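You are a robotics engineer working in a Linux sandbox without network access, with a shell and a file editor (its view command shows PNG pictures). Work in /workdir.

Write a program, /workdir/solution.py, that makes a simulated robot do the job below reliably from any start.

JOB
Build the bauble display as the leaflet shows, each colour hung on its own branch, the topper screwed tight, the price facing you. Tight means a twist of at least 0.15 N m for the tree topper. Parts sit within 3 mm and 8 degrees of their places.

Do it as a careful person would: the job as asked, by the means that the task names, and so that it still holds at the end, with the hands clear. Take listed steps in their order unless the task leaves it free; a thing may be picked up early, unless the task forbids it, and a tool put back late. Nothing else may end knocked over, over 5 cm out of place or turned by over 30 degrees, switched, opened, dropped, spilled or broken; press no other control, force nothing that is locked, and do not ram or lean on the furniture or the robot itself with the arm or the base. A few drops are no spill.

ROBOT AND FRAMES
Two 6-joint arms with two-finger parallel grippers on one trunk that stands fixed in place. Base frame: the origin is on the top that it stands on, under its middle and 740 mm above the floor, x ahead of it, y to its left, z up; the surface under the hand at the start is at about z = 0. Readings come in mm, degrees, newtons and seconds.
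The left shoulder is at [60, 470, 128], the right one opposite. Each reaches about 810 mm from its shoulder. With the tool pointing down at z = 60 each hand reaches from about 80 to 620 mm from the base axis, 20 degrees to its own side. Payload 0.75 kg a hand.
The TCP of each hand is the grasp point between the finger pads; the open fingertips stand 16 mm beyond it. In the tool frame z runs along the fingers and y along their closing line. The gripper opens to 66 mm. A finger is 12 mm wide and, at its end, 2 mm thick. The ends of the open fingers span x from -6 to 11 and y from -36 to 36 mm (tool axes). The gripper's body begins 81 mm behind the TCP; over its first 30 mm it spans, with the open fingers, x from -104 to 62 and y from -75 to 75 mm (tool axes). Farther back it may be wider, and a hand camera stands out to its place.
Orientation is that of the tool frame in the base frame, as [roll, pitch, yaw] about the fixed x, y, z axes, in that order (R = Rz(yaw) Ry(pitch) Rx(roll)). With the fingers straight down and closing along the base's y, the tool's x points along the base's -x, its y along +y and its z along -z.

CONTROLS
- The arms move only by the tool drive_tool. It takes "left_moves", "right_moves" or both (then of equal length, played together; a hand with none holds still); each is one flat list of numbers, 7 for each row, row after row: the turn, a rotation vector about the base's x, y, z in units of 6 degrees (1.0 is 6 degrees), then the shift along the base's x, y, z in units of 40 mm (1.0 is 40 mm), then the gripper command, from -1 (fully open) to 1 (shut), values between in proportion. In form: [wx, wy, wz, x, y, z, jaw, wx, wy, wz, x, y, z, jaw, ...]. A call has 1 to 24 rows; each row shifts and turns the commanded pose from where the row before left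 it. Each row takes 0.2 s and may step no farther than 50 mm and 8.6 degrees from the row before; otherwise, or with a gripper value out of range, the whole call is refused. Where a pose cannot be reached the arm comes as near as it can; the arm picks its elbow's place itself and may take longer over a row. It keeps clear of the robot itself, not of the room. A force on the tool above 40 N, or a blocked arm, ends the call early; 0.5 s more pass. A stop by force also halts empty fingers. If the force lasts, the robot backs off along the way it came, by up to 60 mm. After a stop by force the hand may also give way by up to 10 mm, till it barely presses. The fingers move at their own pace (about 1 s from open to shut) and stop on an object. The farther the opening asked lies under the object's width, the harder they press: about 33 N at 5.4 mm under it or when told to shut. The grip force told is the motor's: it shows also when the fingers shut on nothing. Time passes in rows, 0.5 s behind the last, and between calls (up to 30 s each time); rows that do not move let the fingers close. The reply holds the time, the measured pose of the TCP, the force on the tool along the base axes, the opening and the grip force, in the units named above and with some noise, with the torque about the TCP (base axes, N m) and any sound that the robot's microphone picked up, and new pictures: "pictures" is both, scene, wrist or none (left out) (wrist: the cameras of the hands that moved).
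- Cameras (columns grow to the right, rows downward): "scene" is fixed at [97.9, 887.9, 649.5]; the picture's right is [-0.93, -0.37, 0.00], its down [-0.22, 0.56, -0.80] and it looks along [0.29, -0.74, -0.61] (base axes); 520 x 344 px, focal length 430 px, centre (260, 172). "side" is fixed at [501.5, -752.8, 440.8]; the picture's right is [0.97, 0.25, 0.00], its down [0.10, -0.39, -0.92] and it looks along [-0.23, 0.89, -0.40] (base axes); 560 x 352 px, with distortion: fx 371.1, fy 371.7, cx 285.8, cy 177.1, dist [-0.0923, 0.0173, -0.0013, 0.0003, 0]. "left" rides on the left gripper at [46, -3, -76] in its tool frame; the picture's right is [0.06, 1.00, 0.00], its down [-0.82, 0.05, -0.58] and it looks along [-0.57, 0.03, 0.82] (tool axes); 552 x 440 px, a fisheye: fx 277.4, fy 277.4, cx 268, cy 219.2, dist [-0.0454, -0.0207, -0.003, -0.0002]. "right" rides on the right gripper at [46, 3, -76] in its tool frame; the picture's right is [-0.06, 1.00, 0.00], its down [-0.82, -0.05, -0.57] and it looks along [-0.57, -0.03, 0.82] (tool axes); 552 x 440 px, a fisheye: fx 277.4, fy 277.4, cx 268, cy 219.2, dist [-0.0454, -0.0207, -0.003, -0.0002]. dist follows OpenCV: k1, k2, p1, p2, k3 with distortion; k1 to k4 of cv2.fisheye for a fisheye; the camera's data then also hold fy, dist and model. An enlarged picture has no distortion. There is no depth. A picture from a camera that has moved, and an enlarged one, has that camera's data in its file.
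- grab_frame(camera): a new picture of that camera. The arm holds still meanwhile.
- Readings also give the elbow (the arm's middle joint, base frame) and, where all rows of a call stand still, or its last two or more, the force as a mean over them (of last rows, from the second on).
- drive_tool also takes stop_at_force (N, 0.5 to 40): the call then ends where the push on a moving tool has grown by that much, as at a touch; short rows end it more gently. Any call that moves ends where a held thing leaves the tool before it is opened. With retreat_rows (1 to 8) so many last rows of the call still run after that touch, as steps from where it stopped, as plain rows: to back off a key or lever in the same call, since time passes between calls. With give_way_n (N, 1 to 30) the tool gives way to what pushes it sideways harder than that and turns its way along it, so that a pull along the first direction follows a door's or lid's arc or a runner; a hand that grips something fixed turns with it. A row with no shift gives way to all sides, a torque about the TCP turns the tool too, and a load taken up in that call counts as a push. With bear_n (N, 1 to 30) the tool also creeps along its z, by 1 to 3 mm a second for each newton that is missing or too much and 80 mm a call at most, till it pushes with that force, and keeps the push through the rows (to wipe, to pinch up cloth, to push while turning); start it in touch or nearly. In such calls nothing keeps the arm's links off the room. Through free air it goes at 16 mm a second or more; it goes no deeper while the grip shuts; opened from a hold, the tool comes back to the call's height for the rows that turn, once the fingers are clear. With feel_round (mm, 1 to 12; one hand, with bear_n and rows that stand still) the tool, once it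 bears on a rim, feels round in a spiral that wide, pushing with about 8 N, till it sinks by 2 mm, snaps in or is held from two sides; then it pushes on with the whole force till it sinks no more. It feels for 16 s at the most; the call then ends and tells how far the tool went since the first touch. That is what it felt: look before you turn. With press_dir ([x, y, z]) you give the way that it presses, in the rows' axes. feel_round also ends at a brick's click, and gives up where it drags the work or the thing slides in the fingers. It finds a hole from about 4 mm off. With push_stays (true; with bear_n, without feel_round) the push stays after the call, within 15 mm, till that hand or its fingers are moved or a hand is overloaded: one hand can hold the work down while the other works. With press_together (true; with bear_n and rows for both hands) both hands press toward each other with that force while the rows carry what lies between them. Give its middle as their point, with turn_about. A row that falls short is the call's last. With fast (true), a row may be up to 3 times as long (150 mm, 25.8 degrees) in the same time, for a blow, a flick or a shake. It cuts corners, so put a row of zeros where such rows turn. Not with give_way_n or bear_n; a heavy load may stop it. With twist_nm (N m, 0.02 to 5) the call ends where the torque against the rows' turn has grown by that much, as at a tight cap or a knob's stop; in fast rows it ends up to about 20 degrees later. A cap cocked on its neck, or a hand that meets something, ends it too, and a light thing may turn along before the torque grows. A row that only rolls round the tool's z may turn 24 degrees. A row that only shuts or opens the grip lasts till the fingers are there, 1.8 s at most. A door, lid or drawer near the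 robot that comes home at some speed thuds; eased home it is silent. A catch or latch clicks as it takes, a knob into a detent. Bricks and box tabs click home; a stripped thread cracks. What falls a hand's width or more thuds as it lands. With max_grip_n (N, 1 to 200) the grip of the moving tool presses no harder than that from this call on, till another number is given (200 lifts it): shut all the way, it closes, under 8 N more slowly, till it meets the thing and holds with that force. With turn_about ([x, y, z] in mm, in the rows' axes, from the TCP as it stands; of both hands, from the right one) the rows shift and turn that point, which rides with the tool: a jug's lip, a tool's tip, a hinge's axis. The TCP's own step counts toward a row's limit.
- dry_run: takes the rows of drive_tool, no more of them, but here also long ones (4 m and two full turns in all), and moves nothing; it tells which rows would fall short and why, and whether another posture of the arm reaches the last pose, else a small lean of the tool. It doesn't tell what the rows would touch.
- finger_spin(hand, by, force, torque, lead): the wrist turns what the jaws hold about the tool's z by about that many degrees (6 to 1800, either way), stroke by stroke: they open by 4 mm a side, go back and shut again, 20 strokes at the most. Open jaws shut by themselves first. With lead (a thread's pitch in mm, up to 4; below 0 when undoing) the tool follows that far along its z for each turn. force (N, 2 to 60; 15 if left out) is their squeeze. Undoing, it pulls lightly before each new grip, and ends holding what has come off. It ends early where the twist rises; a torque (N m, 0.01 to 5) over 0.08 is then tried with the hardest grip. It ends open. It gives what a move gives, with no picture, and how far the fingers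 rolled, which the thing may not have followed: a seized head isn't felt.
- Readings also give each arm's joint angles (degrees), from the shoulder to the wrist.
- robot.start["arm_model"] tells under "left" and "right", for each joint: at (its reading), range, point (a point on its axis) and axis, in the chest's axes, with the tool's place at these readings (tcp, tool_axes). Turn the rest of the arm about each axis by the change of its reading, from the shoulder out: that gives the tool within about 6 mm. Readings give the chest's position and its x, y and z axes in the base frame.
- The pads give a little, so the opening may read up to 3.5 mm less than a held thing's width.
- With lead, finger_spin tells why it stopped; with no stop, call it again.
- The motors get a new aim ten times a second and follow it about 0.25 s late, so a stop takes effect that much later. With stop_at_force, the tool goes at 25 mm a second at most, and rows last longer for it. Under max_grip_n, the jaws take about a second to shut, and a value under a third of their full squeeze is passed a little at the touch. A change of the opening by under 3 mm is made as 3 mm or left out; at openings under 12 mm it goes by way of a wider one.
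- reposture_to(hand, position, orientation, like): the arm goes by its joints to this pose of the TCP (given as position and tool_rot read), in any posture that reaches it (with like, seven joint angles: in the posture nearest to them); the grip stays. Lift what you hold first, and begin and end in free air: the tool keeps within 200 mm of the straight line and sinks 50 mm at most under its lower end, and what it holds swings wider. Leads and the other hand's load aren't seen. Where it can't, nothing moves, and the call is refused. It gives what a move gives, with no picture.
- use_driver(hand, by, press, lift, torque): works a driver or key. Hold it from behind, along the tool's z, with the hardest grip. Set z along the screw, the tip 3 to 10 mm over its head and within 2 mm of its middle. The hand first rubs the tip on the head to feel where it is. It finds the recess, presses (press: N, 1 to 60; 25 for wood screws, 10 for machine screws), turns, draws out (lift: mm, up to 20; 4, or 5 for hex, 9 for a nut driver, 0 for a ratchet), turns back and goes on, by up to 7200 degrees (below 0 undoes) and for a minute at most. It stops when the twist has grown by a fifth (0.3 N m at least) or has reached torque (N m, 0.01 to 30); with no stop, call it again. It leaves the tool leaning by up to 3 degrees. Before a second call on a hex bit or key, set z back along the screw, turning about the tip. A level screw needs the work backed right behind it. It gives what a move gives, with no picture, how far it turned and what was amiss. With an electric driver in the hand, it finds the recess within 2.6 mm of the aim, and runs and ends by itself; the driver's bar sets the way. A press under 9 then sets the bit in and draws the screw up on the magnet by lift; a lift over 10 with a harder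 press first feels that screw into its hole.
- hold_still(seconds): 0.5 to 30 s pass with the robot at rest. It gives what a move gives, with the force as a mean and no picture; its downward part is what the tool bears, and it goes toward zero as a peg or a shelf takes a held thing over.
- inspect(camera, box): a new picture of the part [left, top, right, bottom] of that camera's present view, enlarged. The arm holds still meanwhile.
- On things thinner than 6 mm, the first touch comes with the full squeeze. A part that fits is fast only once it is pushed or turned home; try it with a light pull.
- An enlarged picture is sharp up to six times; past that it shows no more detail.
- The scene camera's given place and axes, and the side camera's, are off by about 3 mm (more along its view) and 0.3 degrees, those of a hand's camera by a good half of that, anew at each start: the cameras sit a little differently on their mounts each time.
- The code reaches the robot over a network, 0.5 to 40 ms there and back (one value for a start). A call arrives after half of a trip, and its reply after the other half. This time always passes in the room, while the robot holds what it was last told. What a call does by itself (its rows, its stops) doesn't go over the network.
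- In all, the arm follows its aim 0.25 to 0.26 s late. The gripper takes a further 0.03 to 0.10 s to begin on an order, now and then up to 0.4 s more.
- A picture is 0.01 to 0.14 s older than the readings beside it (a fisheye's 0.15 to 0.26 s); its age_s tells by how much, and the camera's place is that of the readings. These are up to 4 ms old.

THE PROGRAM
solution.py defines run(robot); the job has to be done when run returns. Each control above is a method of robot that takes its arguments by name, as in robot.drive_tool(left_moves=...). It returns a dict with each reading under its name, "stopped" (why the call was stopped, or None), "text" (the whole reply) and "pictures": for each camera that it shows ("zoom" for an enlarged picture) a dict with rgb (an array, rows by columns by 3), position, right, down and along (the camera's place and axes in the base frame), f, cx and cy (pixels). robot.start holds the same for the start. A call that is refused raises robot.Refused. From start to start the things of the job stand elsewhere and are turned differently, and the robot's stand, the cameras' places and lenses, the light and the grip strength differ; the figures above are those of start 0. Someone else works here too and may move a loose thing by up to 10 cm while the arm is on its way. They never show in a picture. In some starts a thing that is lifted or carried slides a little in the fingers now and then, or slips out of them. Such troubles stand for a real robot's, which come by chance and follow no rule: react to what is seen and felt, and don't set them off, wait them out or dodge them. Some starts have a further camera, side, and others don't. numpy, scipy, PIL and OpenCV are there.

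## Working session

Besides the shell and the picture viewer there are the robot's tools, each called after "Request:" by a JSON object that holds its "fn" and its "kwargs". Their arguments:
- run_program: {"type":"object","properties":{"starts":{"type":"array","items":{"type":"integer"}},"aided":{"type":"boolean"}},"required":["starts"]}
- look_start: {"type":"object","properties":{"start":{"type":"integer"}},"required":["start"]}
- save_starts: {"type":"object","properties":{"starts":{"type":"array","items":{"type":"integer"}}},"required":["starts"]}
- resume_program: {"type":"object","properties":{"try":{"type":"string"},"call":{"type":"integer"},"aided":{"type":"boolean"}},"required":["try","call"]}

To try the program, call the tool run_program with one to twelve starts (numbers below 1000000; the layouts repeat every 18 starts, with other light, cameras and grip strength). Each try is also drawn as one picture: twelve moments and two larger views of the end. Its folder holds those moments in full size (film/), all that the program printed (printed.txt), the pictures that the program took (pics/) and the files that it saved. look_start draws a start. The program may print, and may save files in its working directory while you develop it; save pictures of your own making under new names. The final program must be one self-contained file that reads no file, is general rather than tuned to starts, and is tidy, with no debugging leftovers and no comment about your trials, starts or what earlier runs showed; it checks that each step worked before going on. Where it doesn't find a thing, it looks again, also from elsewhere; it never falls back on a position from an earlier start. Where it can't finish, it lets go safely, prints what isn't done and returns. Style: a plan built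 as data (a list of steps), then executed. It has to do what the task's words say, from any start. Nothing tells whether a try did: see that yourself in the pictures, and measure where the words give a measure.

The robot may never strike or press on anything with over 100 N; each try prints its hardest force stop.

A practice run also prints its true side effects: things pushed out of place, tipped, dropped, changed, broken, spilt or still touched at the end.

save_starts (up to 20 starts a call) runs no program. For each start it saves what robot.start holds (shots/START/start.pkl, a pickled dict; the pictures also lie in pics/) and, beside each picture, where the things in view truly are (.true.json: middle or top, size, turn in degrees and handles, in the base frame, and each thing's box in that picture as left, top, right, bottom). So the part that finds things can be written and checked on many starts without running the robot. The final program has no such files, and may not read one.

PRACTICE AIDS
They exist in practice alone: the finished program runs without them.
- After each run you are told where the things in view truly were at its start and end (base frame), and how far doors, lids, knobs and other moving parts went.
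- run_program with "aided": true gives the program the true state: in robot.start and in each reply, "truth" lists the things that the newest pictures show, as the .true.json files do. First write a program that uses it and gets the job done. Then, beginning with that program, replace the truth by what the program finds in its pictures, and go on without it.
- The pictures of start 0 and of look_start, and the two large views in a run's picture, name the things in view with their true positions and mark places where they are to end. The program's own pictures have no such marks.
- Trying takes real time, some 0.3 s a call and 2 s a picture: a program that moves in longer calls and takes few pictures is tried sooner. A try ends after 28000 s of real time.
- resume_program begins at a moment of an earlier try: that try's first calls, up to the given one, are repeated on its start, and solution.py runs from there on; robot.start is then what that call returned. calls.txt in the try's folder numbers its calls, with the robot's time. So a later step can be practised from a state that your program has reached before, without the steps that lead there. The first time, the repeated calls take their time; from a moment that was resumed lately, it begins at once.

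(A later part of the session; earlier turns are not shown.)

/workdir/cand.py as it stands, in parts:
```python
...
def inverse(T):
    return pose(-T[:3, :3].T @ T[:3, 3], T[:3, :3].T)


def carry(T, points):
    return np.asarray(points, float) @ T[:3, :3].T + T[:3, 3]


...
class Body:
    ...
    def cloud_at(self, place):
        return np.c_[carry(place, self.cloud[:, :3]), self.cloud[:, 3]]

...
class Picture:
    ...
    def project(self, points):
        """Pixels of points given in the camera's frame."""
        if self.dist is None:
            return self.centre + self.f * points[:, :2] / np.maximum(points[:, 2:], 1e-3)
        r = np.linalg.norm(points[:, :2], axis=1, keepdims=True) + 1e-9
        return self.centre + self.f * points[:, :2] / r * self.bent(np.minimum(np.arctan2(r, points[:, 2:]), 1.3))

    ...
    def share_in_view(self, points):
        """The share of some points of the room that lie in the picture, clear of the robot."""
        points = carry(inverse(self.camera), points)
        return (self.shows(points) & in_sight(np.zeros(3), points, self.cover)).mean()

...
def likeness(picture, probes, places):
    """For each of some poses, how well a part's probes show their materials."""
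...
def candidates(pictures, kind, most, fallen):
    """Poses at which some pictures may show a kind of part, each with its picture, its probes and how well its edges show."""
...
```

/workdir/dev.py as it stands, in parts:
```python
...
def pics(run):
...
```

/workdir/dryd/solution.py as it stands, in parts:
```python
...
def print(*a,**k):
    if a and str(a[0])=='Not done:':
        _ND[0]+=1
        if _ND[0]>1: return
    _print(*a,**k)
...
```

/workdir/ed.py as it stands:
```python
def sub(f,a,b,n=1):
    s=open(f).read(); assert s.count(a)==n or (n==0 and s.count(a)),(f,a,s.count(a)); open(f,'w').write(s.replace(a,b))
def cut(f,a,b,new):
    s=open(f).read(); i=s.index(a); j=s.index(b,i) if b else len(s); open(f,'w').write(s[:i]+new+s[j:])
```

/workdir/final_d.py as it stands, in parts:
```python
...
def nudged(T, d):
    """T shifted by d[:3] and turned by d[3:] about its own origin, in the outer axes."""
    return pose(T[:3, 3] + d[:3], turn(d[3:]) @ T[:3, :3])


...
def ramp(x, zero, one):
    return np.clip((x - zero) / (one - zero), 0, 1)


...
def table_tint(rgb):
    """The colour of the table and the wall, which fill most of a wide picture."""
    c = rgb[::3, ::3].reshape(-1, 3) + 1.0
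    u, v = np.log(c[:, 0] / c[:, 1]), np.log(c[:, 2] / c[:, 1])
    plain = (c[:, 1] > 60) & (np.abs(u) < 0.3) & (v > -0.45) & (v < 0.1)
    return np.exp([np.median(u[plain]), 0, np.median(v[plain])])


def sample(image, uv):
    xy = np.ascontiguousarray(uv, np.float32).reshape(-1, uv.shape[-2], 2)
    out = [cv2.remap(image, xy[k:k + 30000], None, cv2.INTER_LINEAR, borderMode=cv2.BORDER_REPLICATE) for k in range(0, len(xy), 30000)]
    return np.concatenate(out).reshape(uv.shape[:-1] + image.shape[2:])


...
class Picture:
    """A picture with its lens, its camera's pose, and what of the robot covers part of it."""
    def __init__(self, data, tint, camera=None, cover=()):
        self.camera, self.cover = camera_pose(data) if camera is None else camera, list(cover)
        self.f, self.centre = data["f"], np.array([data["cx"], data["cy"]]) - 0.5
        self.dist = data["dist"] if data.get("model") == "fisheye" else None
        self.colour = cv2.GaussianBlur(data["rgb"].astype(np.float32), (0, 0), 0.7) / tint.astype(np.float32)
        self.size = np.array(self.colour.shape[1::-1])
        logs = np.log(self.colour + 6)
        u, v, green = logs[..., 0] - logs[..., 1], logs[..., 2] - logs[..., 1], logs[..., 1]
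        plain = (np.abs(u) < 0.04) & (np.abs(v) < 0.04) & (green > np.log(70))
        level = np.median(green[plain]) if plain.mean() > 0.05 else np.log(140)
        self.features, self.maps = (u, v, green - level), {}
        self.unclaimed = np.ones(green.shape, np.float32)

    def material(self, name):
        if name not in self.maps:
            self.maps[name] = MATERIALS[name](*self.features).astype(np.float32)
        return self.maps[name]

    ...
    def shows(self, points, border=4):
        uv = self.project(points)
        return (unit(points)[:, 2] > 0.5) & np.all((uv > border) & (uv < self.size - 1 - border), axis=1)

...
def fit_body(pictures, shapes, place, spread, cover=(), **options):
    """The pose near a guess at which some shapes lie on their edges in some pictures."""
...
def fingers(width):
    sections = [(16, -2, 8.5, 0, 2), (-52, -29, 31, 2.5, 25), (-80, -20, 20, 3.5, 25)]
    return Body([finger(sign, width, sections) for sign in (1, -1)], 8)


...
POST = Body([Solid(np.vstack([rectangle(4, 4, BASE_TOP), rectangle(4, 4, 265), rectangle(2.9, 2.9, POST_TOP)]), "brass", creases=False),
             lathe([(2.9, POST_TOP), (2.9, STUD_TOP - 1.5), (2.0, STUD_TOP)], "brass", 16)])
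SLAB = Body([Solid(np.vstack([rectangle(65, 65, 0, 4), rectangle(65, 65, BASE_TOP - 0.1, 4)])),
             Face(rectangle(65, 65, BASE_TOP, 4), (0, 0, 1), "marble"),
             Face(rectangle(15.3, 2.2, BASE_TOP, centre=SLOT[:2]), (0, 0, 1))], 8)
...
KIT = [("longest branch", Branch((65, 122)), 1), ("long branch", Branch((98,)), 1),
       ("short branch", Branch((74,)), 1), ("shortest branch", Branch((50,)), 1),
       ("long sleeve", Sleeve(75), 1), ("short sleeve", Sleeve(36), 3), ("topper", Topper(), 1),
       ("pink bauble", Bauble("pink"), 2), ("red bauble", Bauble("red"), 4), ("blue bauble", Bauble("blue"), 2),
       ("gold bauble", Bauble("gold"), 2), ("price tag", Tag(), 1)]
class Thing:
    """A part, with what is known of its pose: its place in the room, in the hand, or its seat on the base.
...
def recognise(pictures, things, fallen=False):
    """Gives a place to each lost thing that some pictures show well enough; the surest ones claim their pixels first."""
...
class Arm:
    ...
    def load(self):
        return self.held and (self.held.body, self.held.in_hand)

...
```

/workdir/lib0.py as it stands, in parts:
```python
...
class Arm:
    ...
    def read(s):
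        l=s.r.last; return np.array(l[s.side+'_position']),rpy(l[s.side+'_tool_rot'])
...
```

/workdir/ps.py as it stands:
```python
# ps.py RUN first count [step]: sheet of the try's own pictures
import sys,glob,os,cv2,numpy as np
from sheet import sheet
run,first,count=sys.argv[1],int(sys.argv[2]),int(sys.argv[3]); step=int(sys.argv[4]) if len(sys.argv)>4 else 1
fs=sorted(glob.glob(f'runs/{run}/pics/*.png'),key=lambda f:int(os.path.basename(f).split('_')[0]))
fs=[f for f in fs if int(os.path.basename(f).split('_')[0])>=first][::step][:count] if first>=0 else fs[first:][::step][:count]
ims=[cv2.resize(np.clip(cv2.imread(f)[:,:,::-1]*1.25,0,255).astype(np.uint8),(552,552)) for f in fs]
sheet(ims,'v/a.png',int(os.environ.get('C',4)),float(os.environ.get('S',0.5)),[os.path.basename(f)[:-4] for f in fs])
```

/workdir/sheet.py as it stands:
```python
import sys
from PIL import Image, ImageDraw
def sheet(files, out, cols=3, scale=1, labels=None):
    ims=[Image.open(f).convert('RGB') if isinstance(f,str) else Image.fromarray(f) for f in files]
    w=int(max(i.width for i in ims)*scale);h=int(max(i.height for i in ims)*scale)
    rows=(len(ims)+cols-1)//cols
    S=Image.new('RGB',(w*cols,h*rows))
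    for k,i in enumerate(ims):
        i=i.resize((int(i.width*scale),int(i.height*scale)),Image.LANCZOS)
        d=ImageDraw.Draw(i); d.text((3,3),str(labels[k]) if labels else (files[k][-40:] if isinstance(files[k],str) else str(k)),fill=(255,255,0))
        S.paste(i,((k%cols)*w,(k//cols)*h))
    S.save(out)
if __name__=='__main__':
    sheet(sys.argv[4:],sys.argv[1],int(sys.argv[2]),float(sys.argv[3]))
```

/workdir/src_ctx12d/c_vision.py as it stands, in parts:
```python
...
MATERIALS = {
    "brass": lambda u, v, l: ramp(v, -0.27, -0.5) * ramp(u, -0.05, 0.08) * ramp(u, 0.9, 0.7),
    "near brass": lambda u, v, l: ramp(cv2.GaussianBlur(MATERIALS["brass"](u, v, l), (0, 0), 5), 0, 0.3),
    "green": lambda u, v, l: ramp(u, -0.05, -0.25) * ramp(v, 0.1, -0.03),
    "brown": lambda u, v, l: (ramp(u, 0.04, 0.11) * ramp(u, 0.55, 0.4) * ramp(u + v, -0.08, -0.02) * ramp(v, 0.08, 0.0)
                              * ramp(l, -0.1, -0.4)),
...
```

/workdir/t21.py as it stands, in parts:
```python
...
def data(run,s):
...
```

View /workdir/v/a.png

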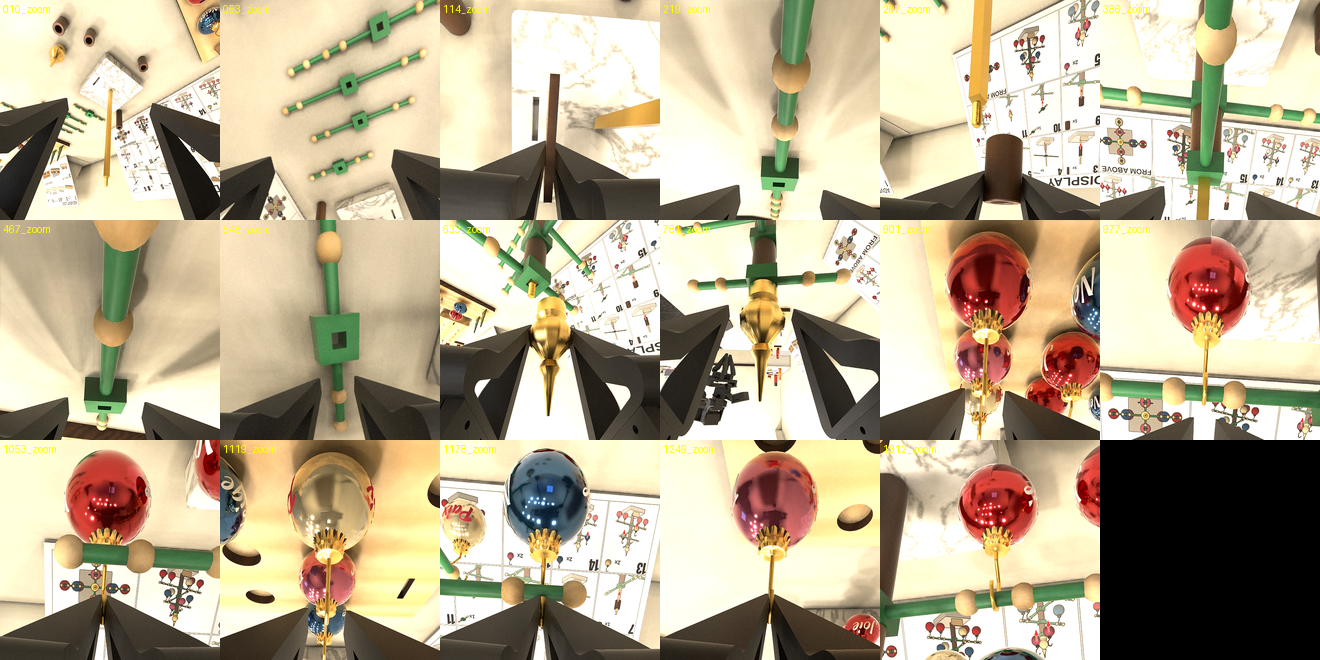

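```bash
cd /workdir && python - <<'E'
from ed import sub,cut
f='src/c_vision.py'
sub(f,'plain = (c[:, 1] > 60) & (np.abs(u)','plain = (c[:, 1] > 60) & (c.max(1) < 248) & (np.abs(u)')
cut(f,'        self.colour = cv2.GaussianBlur','    def material','''        rgb = cv2.GaussianBlur(data["rgb"].astype(np.float32), (0, 0), 0.7)
        self.colour, self.size = rgb / tint.astype(np.float32), np.array(rgb.shape[1::-1])
        self.features, self.maps = hues(self.colour, ramp(rgb, 243, 252)), {}
        self.unclaimed = np.ones(rgb.shape[:2], np.float32)

''')
sub(f,'''def sample(image, uv):''','''def hues(colour, blown):
    """The redness, blueness and lightness of each pixel. A yellowish pixel whose red or green is blown out is warmer than it shows."""
    red, green, blue = np.log(colour + 6).transpose(2, 0, 1)
    u, v = red - green, blue - green
    v += 0.6 * blown[..., 1] * np.minimum(v, 0)
    u += blown[..., 0] * np.maximum(np.clip(-0.6 * v, 0, 0.2) - u, 0)
    plain = (np.abs(u) < 0.04) & (np.abs(v) < 0.04) & (green > np.log(70))
    return u, v, green - (np.median(green[plain]) if plain.mean() > 0.05 else np.log(140))


def sample(image, uv):''')
E
./mk.sh; cp solution.py cand.py
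cat > t96.py <<'E'
# recognition and base fits under raised exposure: t96.py SRC level...
import pickle,sys,glob,re,numpy as np,cv2
G={}; exec(compile(open(sys.argv[1]).read(),'s','exec'),G); globals().update({k:v for k,v in G.items() if not k.startswith("__")})
def level(rgb):
    x=rgb[::3,::3].reshape(-1,3)+1.0; u,v=np.log(x[:,0]/x[:,1]),np.log(x[:,2]/x[:,1]); p=(x[:,1]>60)&(abs(u)<.3)&(v>-.45)&(v<.1); return np.percentile(x[p,1],75)
def loader(run,L):
    P,X=pickle.load(open(run+'/pics.pkl','rb')); S,start=pickle.load(open(run+'/states.pkl','rb'))
    gain={c:(L/level(start['pictures'][c]['rgb']) if L else 1) for c in ('left','right')}; up=lambda im,c:np.clip(im*float(gain[c]),0,255).astype(np.uint8)
    tint={c:table_tint(up(start['pictures'][c]['rgb'],c)) for c in gain}
    def pic(i):
        d,t,cam,cov,last=P[i]; c=last[1]; w=last[2 if c=='left' else 3]
        return Picture(dict(d,rgb=up(cv2.imdecode(d['rgb'],1),c)),tint[c],cam,[(fingers(round(w+1)).shapes,p,m) for p,m in cov[:1]])
    return P,X,S,pic
def f(a):
    run,L=a; P,X,S,pic=loader(run,L); R=S['ready']
    vb=[int(m[1]) for m in re.findall(r'(\d+) view base pic(\d+)',open(run+'/notes.txt').read()) if int(m[0])<=R['n']]
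    sup=[fit_body([pic(i)],SLAB.shapes+POST.shapes,nudged(R['base'],np.array([4,-5,2,0,0,2.])),[20,20,20,4,4,4],slide=70,turns=range(-6,7,3),reaches=(14,10,6,4,2.5,2))[1].support[0] for i in vb]
    sv=[i for i in range(max(vb)+1,len(P)) if P[i][4][4]<=R['n']]
    things=[Thing(n,k) for n,k,c in KIT for _ in range(c)]; recognise([pic(i) for i in sv],things); bad=[]
    for t in things:
        if t.place is None: bad.append('-'+t.name)
        elif min(np.linalg.norm(t.place[:3,3]-x[0][:3,3]) for o,x in zip(things,R['things']) if o.name==t.name)>8: bad.append('!'+t.name)
    return '%s %d base %d/%d %.2f %s'%(run[-5:],L,sum(s>.55 for s in sup),len(sup),np.mean(sup),','.join(bad))
if __name__=='__main__':
    from multiprocessing import Pool
    runs=sorted(glob.glob('runs/053_*'))[:8]
    for L in map(int,sys.argv[2:]): print(' | '.join(Pool(2).map(f,[(r,L) for r in runs])),flush=True)
E
export OMP_NUM_THREADS=1 OPENBLAS_NUM_THREADS=1; time python t96.py final_d.py 0 265; python t96.py cand.py 0 265 290
```

```text
t4616 0 base 9/9 0.92  | t4728 0 base 9/9 0.94  | t5258 0 base 9/9 0.92  | t5807 0 base 9/9 0.91  | t5917 0 base 9/9 0.85  | t6013 0 base 9/9 0.95  | t6124 0 base 9/9 0.95  | t6237 0 base 9/9 0.96 
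t4616 265 base 9/9 0.92 -longest branch | t4728 265 base 9/9 0.94 -longest branch | t5258 265 base 9/9 0.92 -longest branch,-long branch | t5807 265 base 9/9 0.91 -longest branch | t5917 265 base 9/9 0.90 -longest branch,-long branch | t6013 265 base 9/9 0.94 -longest branch,-shortest branch | t6124 265 base 9/9 0.94  | t6237 265 base 9/9 0.95 
t4616 0 base 9/9 0.92  | t4728 0 base 9/9 0.94  | t5258 0 base 9/9 0.92  | t5807 0 base 9/9 0.91  | t5917 0 base 9/9 0.90  | t6013 0 base 9/9 0.95  | t6124 0 base 9/9 0.95  | t6237 0 base 9/9 0.96 
t4616 265 base 9/9 0.92  | t4728 265 base 9/9 0.93  | t5258 265 base 9/9 0.91  | t5807 265 base 9/9 0.90 -longest branch | t5917 265 base 9/9 0.90  | t6013 265 base 9/9 0.94  | t6124 265 base 9/9 0.94  | t6237 265 base 9/9 0.95 
t4616 290 base 9/9 0.91  | t4728 290 base 9/9 0.93  | t5258 290 base 9/9 0.91  | t5807 290 base 9/9 0.87 -longest branch,-long branch | t5917 290 base 9/9 0.89 -longest branch | t6013 290 base 9/9 0.93  | t6124 290 base 9/9 0.93  | t6237 290 base 9/9 0.93 
real	2m13.738s
user	4m16.775s
sys	0m2.562s
```

```bash
cd /workdir && cat > t97.py <<'E'
from t96 import *
from sheet import sheet
np.set_printoptions(precision=2,suppress=True,linewidth=200); ims=[]
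for run,L in (('5807',0),('5807',265),('5807',290),('5917',290)):
    run='runs/053_start'+run; P,X,S,pic=loader(run,L); R=S['ready']
    vb=[int(m[1]) for m in re.findall(r'(\d+) view base pic(\d+)',open(run+'/notes.txt').read()) if int(m[0])<=R['n']]
    ps=[pic(i) for i in range(max(vb)+1,max(vb)+5)]; k=KIT[0][1]; T=R['things'][0][0]
    for place,p,probes,e in candidates(ps,k,4,False):
        if np.linalg.norm(place[:3,3]-T[:3,3])<10:
            uv=p.project(carry(inverse(p.camera)@place,probes[1][2]))
            print(run[-4:],L,ps.index(p),'edges %.2f view %.2f'%(e,p.share_in_view(k.body.cloud_at(place)[:,:3])),[likeness(p,[q],place[None])[0].round(2) for q in probes])
    p=ps[1]; uv=p.project(carry(inverse(p.camera)@T,k.probes[1][2])); print('   v',sample(p.features[1],uv[None])[0])
    ims.append(np.clip(p.colour,0,255).astype(np.uint8))
sheet(ims,'v/a.png',4,0.6,list('abcd'))
E
export OMP_NUM_THREADS=1 OPENBLAS_NUM_THREADS=1; python t97.py cand.py
```

```text
5807 0 0 edges 1.11 view 1.00 [np.float32(1.11), np.float32(1.05)]
5807 0 1 edges 0.85 view 0.76 [np.float32(0.89), np.float32(0.54)]
5807 0 2 edges 1.01 view 0.85 [np.float32(1.0), np.float32(0.64)]
   v [-0.16 -0.25 -0.16 -0.19  0.01  0.01  0.01  0.01]
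5807 265 0 edges 1.15 view 1.00 [np.float32(1.11), np.float32(0.42)]
5807 265 1 edges 0.87 view 0.76 [np.float32(0.89), np.float32(0.29)]
5807 265 2 edges 1.04 view 0.85 [np.float32(1.0), np.float32(0.42)]
   v [-0.02 -0.36 -0.11 -0.27  0.02  0.09  0.09  0.09]
5807 290 0 edges 1.14 view 1.00 [np.float32(1.11), np.float32(0.22)]
5807 290 1 edges 0.87 view 0.76 [np.float32(0.89), np.float32(0.05)]
5807 290 2 edges 1.04 view 0.85 [np.float32(1.0), np.float32(0.42)]
   v [ 0.08 -0.21  0.02 -0.13  0.11  0.16  0.16  0.16]
5917 290 0 edges 1.11 view 1.00 [np.float32(1.11), np.float32(0.6)]
5917 290 1 edges 0.92 view 0.81 [np.float32(0.89), np.float32(0.24)]
5917 290 2 edges 1.04 view 0.88 [np.float32(1.0), np.float32(0.56)]
   v [ 0.06 -0.29 -0.03 -0.07 -0.13  0.11  0.11  0.11]
```

View /workdir/v/a.png

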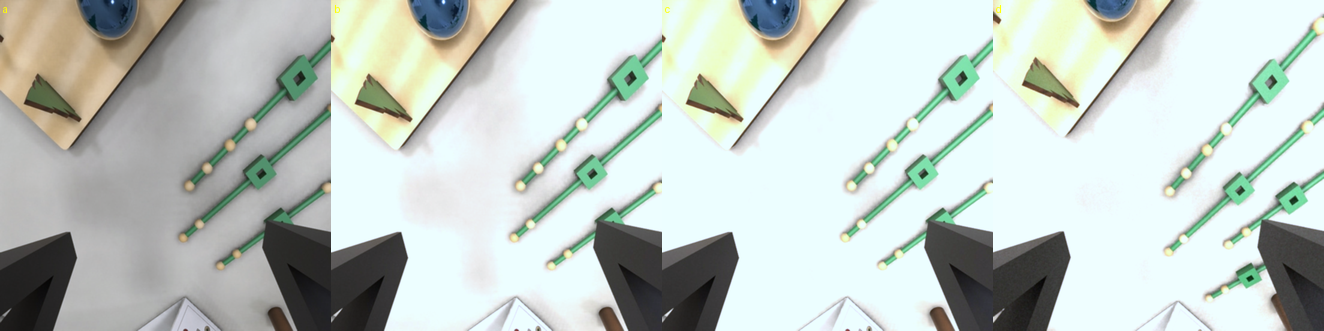

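```bash
cd /workdir && grep -n '"wood"' src/*.py | cut -c1-80 && python - <<'E'
from ed import sub,cut
f='src/c_vision.py'
sub(f,'''        self.features, self.maps = hues(self.colour, ramp(rgb, 243, 252)), {}
''','''        blown = ramp(rgb, 243, 252)
        self.features = hues(self.colour, blown)
        # Pale wood may be blown out to white altogether.
        self.maps = {"wood": np.maximum(MATERIALS["wood"](*self.features), blown[..., 1]).astype(np.float32)}
''')
E
./mk.sh; cp solution.py cand.py; export OMP_NUM_THREADS=1 OPENBLAS_NUM_THREADS=1; sed -i 's/\[:8\]$//; s/ base %d\/%d %.2f %s/ %d\/%d %.2f %s/' t96.py; python t96.py cand.py 0 245 275 310 110 85 | sed 's/ 9\/9//g'
```

```text
src/c_vision.py:15:    "wood": lambda u, v, l: ramp(u, 0.03, 0.09) * ramp(u, 0.4
src/d_models.py:100:        self.probes = [("green", 0.9, np.vstack([rectangle(8
Still running in the background as job /tmp/bash_jobs.1000/d57bcc9cc6c9 (pid 7529).
```

```bash
cd /workdir && grep -n grab runs/056_start9549/calls.txt | cut -d: -f2 | tr '\n' ';'; C=6 S=0.4 python ps.py 056_start9549 -42 24 1
```

```text
3 1.7 s grab_frame;754 1122.8 s grab_frame;1239 1711.9 s grab_frame;1254 1725.8 s grab_frame;1269 1739.7 s grab_frame;1284 1753.6 s grab_frame;1299 1767.7 s grab_frame;
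```

View /workdir/v/a.png

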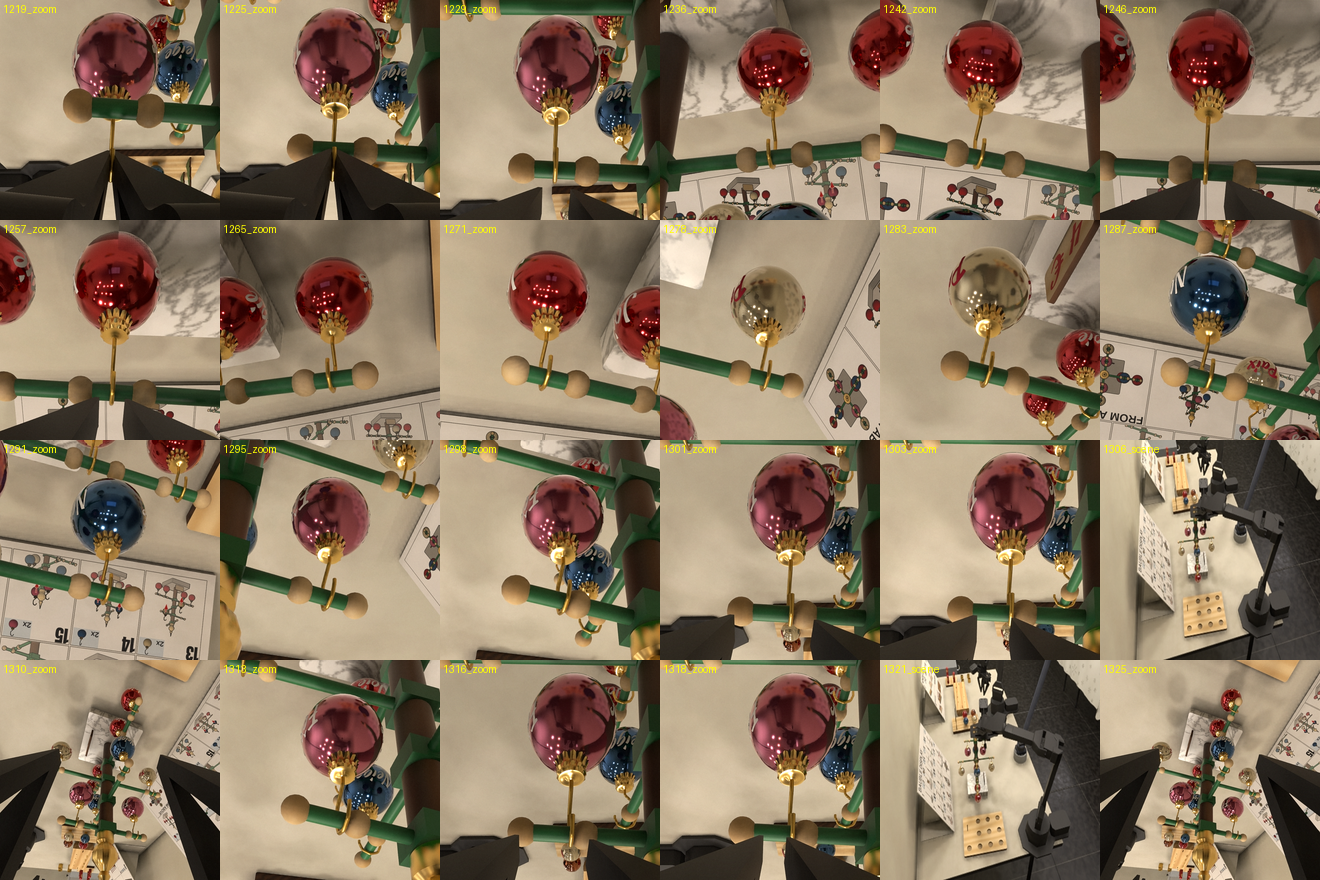

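```bash
cd /workdir && python - <<'E'
import cv2,numpy as np
from sheet import sheet
N=('1225','1229','1298','1301')
sheet([cv2.imread(f'runs/056_start9549/pics/{n}_zoom.png')[:,:,::-1].copy() for n in N],'v/a.png',2,1,list(N))
E
sed -n 1150,1240p runs/056_start9549/calls.txt | awk '{printf "%s:%s:%s ",$1,$2,substr($4,1,3)}'; cat runs/056_start9549/pics/1229_zoom.json; ls runs/056_start9549/film
```

```text
1150:1598.5:ins 1151:1599.3:dri 1152:1600.6:dri 1153:1601.8:hol 1154:1601.8:ins 1155:1602.9:dri 1156:1603.7:dri 1157:1604.6:dri 1158:1605.3:dri 1159:1606.6:hol 1160:1606.6:ins 1161:1607.6:dri 1162:1608.5:dri 1163:1609.7:hol 1164:1609.8:ins 1165:1611.2:dri 1166:1612.5:dri 1167:1616.2:dri 1168:1617.7:dri 1169:1618.9:hol 1170:1618.9:ins 1171:1620.6:dri 1172:1622.4:dri 1173:1624.1:dri 1174:1625.4:dri 1175:1626.6:hol 1176:1626.6:ins 1177:1628.0:dri 1178:1629.5:dri 1179:1630.7:hol 1180:1630.7:ins 1181:1631.6:dri 1182:1632.5:dri 1183:1633.3:dri 1184:1634.0:dri 1185:1634.8:dri 1186:1635.7:dri 1187:1636.6:dri 1188:1637.5:dri 1189:1638.5:dri 1190:1639.7:hol 1191:1639.7:ins 1192:1642.7:dri 1193:1645.2:dri 1194:1647.7:dri 1195:1649.4:dri 1196:1650.8:dri 1197:1652.3:dri 1198:1653.5:hol 1199:1653.5:ins 1200:1657.1:dri 1201:1659.4:dri 1202:1661.5:dri 1203:1662.8:dri 1204:1664.0:hol 1205:1664.0:ins 1206:1667.3:dri 1207:1668.7:dri 1208:1673.6:dri 1209:1676.5:dri 1210:1679.0:dri 1211:1680.3:hol 1212:1680.3:ins 1213:1681.7:dri 1214:1683.6:dri 1215:1684.9:dri 1216:1686.1:hol 1217:1686.1:ins 1218:1688.4:dri 1219:1691.0:dri 1220:1692.2:hol 1221:1692.2:ins 1222:1693.8:dri 1223:1695.3:dri 1224:1696.5:hol 1225:1696.5:ins 1226:1701.4:dri 1227:1702.6:hol 1228:1702.6:ins 1229:1704.3:dri 1230:1705.5:hol 1231:1705.5:ins 1232:1707.5:dri 1233:1708.7:hol 1234:1708.7:ins 1235:1710.1:hol 1236:1710.1:ins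 1237:1711.1:dri 1238:1711.8:dri 1239:1711.9:gra 1240:1713.9:dri {"position": [309.5, 238.9, 327.6], "right": [0.9997, -0.0212, -0.0088], "down": [0.0025, -0.2771, 0.9608], "along": [-0.0228, -0.9606, -0.277], "f": 715.7, "cx": 285.1, "cy": 635.4, "age_s": 0.185}00_0s.png
01_45s.png
02_129s.png
03_201s.png
04_390s.png
05_595s.png
06_815s.png
07_1013s.png
08_1313s.png
09_1616s.png
10_1754s.png
11_1785s.png
```

View /workdir/v/a.png

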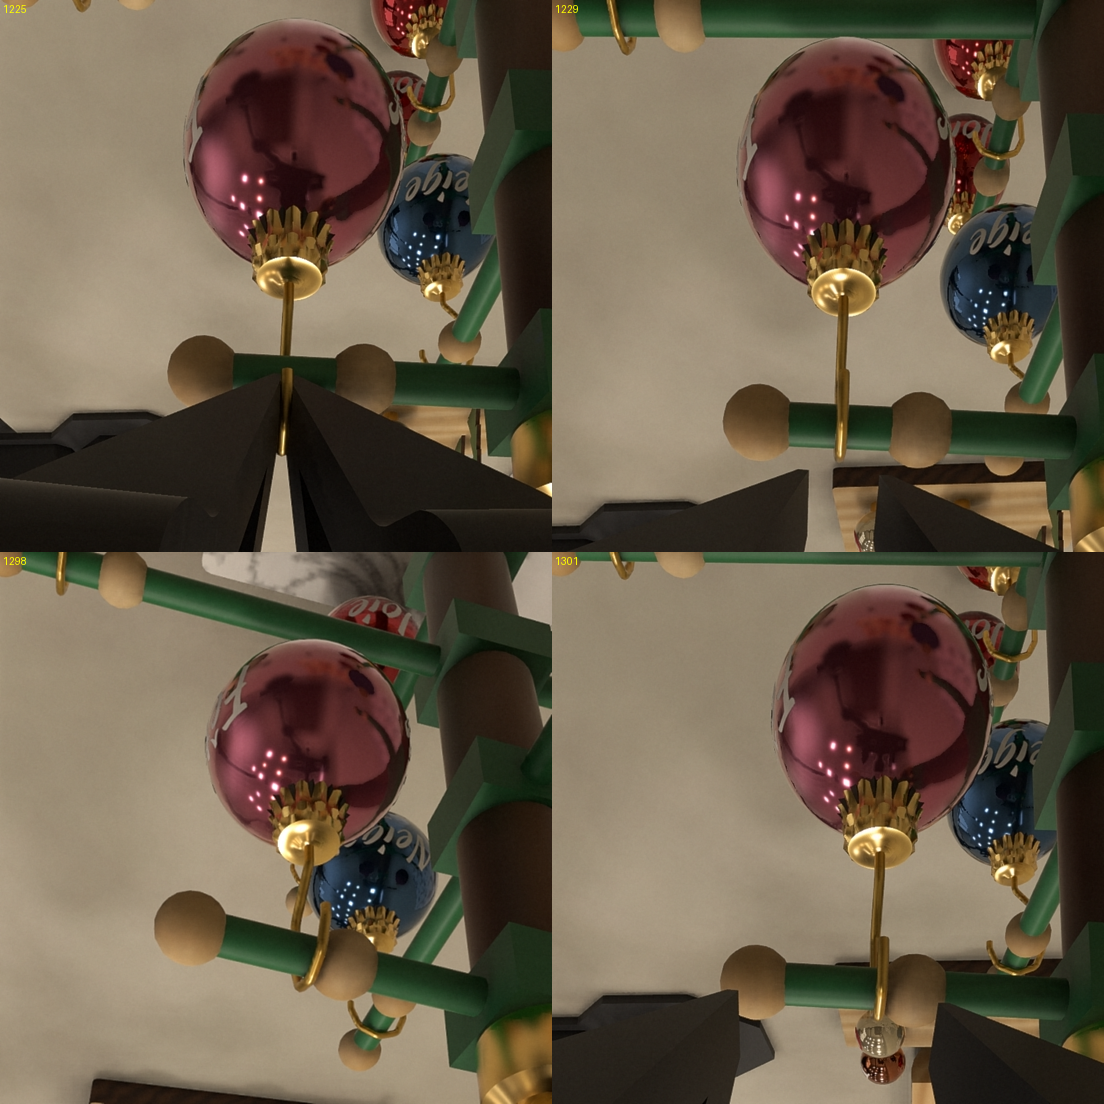

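```bash
cd /workdir; cat /tmp/bash_jobs.1000/d57bcc9cc6c9/stdout; cat /tmp/bash_jobs.1000/d57bcc9cc6c9/rc; wc -l src/*.py
```

```text
src/c_vision.py:15:    "wood": lambda u, v, l: ramp(u, 0.03, 0.09) * ramp(u, 0.4
src/d_models.py:100:        self.probes = [("green", 0.9, np.vstack([rectangle(8
    20 src/_head.py
   255 src/a_geom.py
   113 src/b_kin.py
   300 src/c_vision.py
   230 src/d_models.py
   318 src/e_arm.py
   304 src/f_cell.py
   242 src/g_hands.py
   147 src/h_post.py
    78 src/i_tag.py
    87 src/j_topper.py
   162 src/k_bauble.py
   116 src/y_plan.py
     4 src/z_run.py
  2376 total
full.py = whole PLAN (src/y_plan.py); pics.pkl now jpeg. t33.py = offline bauble feasibility. dry.py works on full.py
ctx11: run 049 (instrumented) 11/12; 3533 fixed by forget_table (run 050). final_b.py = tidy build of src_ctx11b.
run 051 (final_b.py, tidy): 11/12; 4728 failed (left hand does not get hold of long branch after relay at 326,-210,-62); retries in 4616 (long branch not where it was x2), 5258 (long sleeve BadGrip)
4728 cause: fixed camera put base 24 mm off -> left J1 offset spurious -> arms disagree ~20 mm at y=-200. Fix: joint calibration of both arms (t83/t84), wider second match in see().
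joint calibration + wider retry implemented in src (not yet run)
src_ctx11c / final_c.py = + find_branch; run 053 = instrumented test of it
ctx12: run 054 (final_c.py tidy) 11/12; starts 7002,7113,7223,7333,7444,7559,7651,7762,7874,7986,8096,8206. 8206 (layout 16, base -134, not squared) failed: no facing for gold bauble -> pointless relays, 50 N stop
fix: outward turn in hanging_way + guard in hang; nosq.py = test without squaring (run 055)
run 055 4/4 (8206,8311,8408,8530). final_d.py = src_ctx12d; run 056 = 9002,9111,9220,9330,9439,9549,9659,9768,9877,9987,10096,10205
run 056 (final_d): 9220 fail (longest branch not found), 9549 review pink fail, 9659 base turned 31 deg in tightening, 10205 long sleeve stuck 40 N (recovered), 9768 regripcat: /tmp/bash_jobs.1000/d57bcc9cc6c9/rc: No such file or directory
```

```bash
cd /workdir; cat src/k_bauble.py
```

```text
# ---------------------------------------------------------------- the baubles

# Places of the rod in the plane of the hook (toward its opening, up): clear of it, in its mouth, and bearing it.
CLEAR, MOUTH, BORNE = (16, 36), (2, 41), (0, 54.2)
RELEASE, RETREAT, BY_THE_TIPS = 9.0, 18.0, 7.0


def inside(in_hand):
    """The highest place for the rod in a held hook at which it is clear of the fingertips."""
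    return -0.8, min(49, (PAD[2] + ROD + 1 - carry(in_hand, (-0.8, 0, 0))[2]) / in_hand[2, 2])


def by_rod(branch, x, facing, rod):
    """The pose of a bauble at x along a branch, its hook turned to some facing, that has the rod at some place in the hook's plane."""
    return branch.place @ upright(x, 0, 0, facing) @ pose((-rod[0] / abs(np.sin(np.radians(facing))), 0, -rod[1]))


def rod_in_hook(branch, x, place):
    """Where the rod crosses the plane of a bauble's hook: how far from x along the branch, and where in that plane."""
    rod = inverse(place) @ branch.place
    along = -rod[1, 3] / rod[1, 0]
    return along - x, carry(rod, (along, 0, 0))[[0, 2]]


def hanging_way(arm, branch, x, facing, in_hand):
    """The tool's poses that bring a bauble behind the rod from the branch's free end, and those that lead out again.

    Where that end is far off, the hand points a little outward there, which spares the arm some reach.
    """
    end, facings = np.sign(x) * (branch.kind.end + 20), facing + np.sign(x * facing) * np.arange(0, 13, 2)
    outer = next((way for way in facings if not stretched(arm, by_rod(branch, end, way, CLEAR) @ inverse(in_hand))), facings[-1])
    line = np.linspace((end, outer), (x, facing), 5)
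    return ([by_rod(branch, *at, CLEAR) @ inverse(in_hand) for at in line],
            [backed(by_rod(branch, *at, inside(in_hand)) @ inverse(in_hand), RETREAT) for at in line[::-1]])


def choose_facing(cell, thing, branch, x, in_hand):
    """The best facing of the hook, after its rating, which is over 1 where the hand has room."""
    arm, rated = cell.left, []
    room, bare = cell.room(arm, [thing]), cell.room(arm, [thing, branch])
    for side, askew in product((90, -90), (0, 4, -4)):
        inward, outward = hanging_way(arm, branch, x, side + askew, in_hand)
        gap = min(arm.spare(inward, room, 2, (thing.body, in_hand)), arm.spare([backed(outward[0], -RETREAT)] + outward, bare, RELEASE))
        rated.append((1 + min(gap + 1, 5) * 2 / (1 + abs(askew) / 4 + strain(arm, inward[0]) / 8) if gap > -20 else -1, side + askew))
    return max(rated)


def find_branch(cell, picture, branch, doubt):
    """Renews the place of a fitted branch from a picture, looking farther off if need be. Tells whether it shows."""
    for far in (doubt, doubt + 6):
        found = cell.match(picture, branch, branch.place, [far / 2, far / 2, 1.5, 0.3, 1, far / 4], far)
        if found is not None:
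            branch.place = found
            return True
    return False


def sight_branch(cell, thing, branch, x, doubt):
    """Renews the poses of a branch and of the held bauble, and tells where the rod crosses the hook."""
    arm = cell.left
    picture = cell.close_up(arm, thing, arm.tool @ thing.in_hand, [carry(branch.place, [(x - 25, 0, 0), (x + 25, 0, 0)])])
    check_grip(cell, arm, picture)
    if not find_branch(cell, picture, branch, doubt):
        raise Trouble("the %s is not where it was" % branch.name)
    note("rod", *rod_in_hook(branch, x, arm.tool @ thing.in_hand))
    return rod_in_hook(branch, x, arm.tool @ thing.in_hand)


def sight_hung(cell, thing, branch, x, facing, doubt):
    """How far a bauble hangs from x along its branch, and how far it is turned from square to it; None where it isn't seen there."""
    picture = cell.close_up(cell.left, thing, by_rod(branch, x, facing, BORNE), [carry(branch.place, [(x - 25, 0, 0), (x + 25, 0, 0)])])
    if not find_branch(cell, picture, branch, doubt):
        return None
    thing.place = by_rod(branch, x, facing, BORNE)
    found = cell.match(picture, thing, thing.place, play(thing.place, branch.place @ pose((x, 0, ROD)), [4, 0.6, 0.6, 6, 3, 8]), 7)
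    if found is not None:
        note("hung", rod_in_hook(branch, x, found)[0], turn_vector(thing.place[:3, :3].T @ found[:3, :3]), facing)
        return rod_in_hook(branch, x, found)[0], wrap(heading((inverse(branch.place) @ found)[:, 0]) - 90, 180)


def centre_hook(cell, thing, branch, x, facing):
    """Sees that a bauble hangs square and midway between its beads; if not, shuts the very tips of the fingers on the top of its hook."""
    arm, facing = cell.left, 90 * np.sign(facing)
    for allowed in (2, 2, 2.4, 2.8):
        seen = sight_hung(cell, thing, branch, x, facing, 3) or sight_hung(cell, thing, branch, x, facing, 8)
        if seen is None:
            raise Trouble("the %s does not hang on the %s" % (thing.name, branch.name))
        astray, askew = seen
        if abs(astray) < allowed and abs(askew) < 3 * allowed:
            return
        note("CENTRE", astray, askew)
        tool = by_rod(branch, x, facing, BORNE) @ arm.grip.tool
        arm.open_to(np.clip(2 * abs(astray) + 6, RELEASE, 16))
        arm.settle(backed(tool, BY_THE_TIPS), within=1.2)
        arm.close(8)
        arm.open_to(RELEASE)
        arm.move(backed(tool, RETREAT + BY_THE_TIPS), 10)
    raise Trouble("the %s does not hang midway between its beads" % thing.name)


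def hang(cell, name, where):
    """Hangs a bauble on a branch, midway between the beads at x."""
    arm, branch, x = cell.left, cell.fitted(where[0]), where[1]

    def onward(thing, grip):
        return choose_facing(cell, thing, branch, x, inverse(grip.tool))[0]

    if not (arm.held or any(onward(thing, grip) > 1 for thing in cell.loose(name) for grip in Bauble.grips)):
        raise Trouble("the left hand cannot get at the " + branch.name)
    thing = fetch(cell, name, lambda thing, grip: lean(thing.place) < 20 and onward(thing, grip))
    rating, facing = choose_facing(cell, thing, branch, x, thing.in_hand)
    note("dry", thing.name[:2], round(rating), facing)
    note("outward", difference(*hanging_way(arm, branch, x, facing, thing.in_hand)[0][::4])[5])
    if rating < 0:
        raise BadGrip(arm)
    thing.goal = inverse(cell.base) @ by_rod(branch, x, facing, BORNE)
    arm.travel(hanging_way(arm, branch, x, facing, thing.in_hand)[0][0], cell.room(arm))
    sight_branch(cell, thing, branch, x, 8)
    for tool in hanging_way(arm, branch, x, facing, thing.in_hand)[0][1::3]:
        arm.move(tool)
    sight_branch(cell, thing, branch, x, 3)
    arm.settle(by_rod(branch, x, facing, MOUTH) @ inverse(thing.in_hand))
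    for allowed in np.linspace(0.7, 1.7, 6):
        arm.settle(by_rod(branch, x, facing, inside(thing.in_hand)) @ inverse(thing.in_hand))
        astray, rod = sight_branch(cell, thing, branch, x, 2)
        if abs(astray) < allowed and np.abs(rod - inside(thing.in_hand)).max() < 1.3 + allowed:
            break
    else:
        raise Trouble("the %s's hook does not get over the rod" % name)
    way_out = hanging_way(arm, branch, x, facing, thing.in_hand)[1][-1]
    let_go(arm, by_rod(branch, x, facing, BORNE), RETREAT, RELEASE)
    arm.trace = [way_out]
    centre_hook(cell, thing, branch, x, facing)
    arm.move(way_out)
    arm.trace = []
    cell.seat(thing)


def review(cell, name, where):
    """Goes and sees that a bauble still hangs in its place, and sets it right if not."""
    arm, branch, x = cell.left, cell.fitted(where[0]), where[1]
    hook = carry(branch.place, (x, 0, 0))
    thing = next((thing for thing in cell.things if thing.name == name and thing.seat is not None
                  and np.linalg.norm(carry(thing.place, ARC) - hook) < 25), None)
    if thing is None:
        return hang(cell, name, where)
    facing = 90 * np.sign(heading((inverse(branch.place) @ thing.place)[:, 0]))
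    for turned in (15, -15, 35, -35, 50, -50):
        if cell.go_and_see(arm, hook - (0, 0, 20), (170, 200, 240), [heading(-thing.place[:, 0]) + turned], (20, 10, 30), 20, 0.2):
            seen = sight_hung(cell, thing, branch, x, facing, 8)
            if seen:
                break
    else:
        thing.seat, thing.goal = None, thing.seat
        raise Trouble("the %s is not seen on the %s" % (name, branch.name))
    note("REVIEW", name, x, *seen)
    if abs(seen[0]) > 2.3 or abs(seen[1]) > 7:
        arm.grip, arm.opening = thing.kind.grips[0], RELEASE
        arm.travel(backed(by_rod(branch, x, facing, BORNE) @ arm.grip.tool, RETREAT + BY_THE_TIPS), cell.room(arm))
        centre_hook(cell, thing, branch, x, facing)
```

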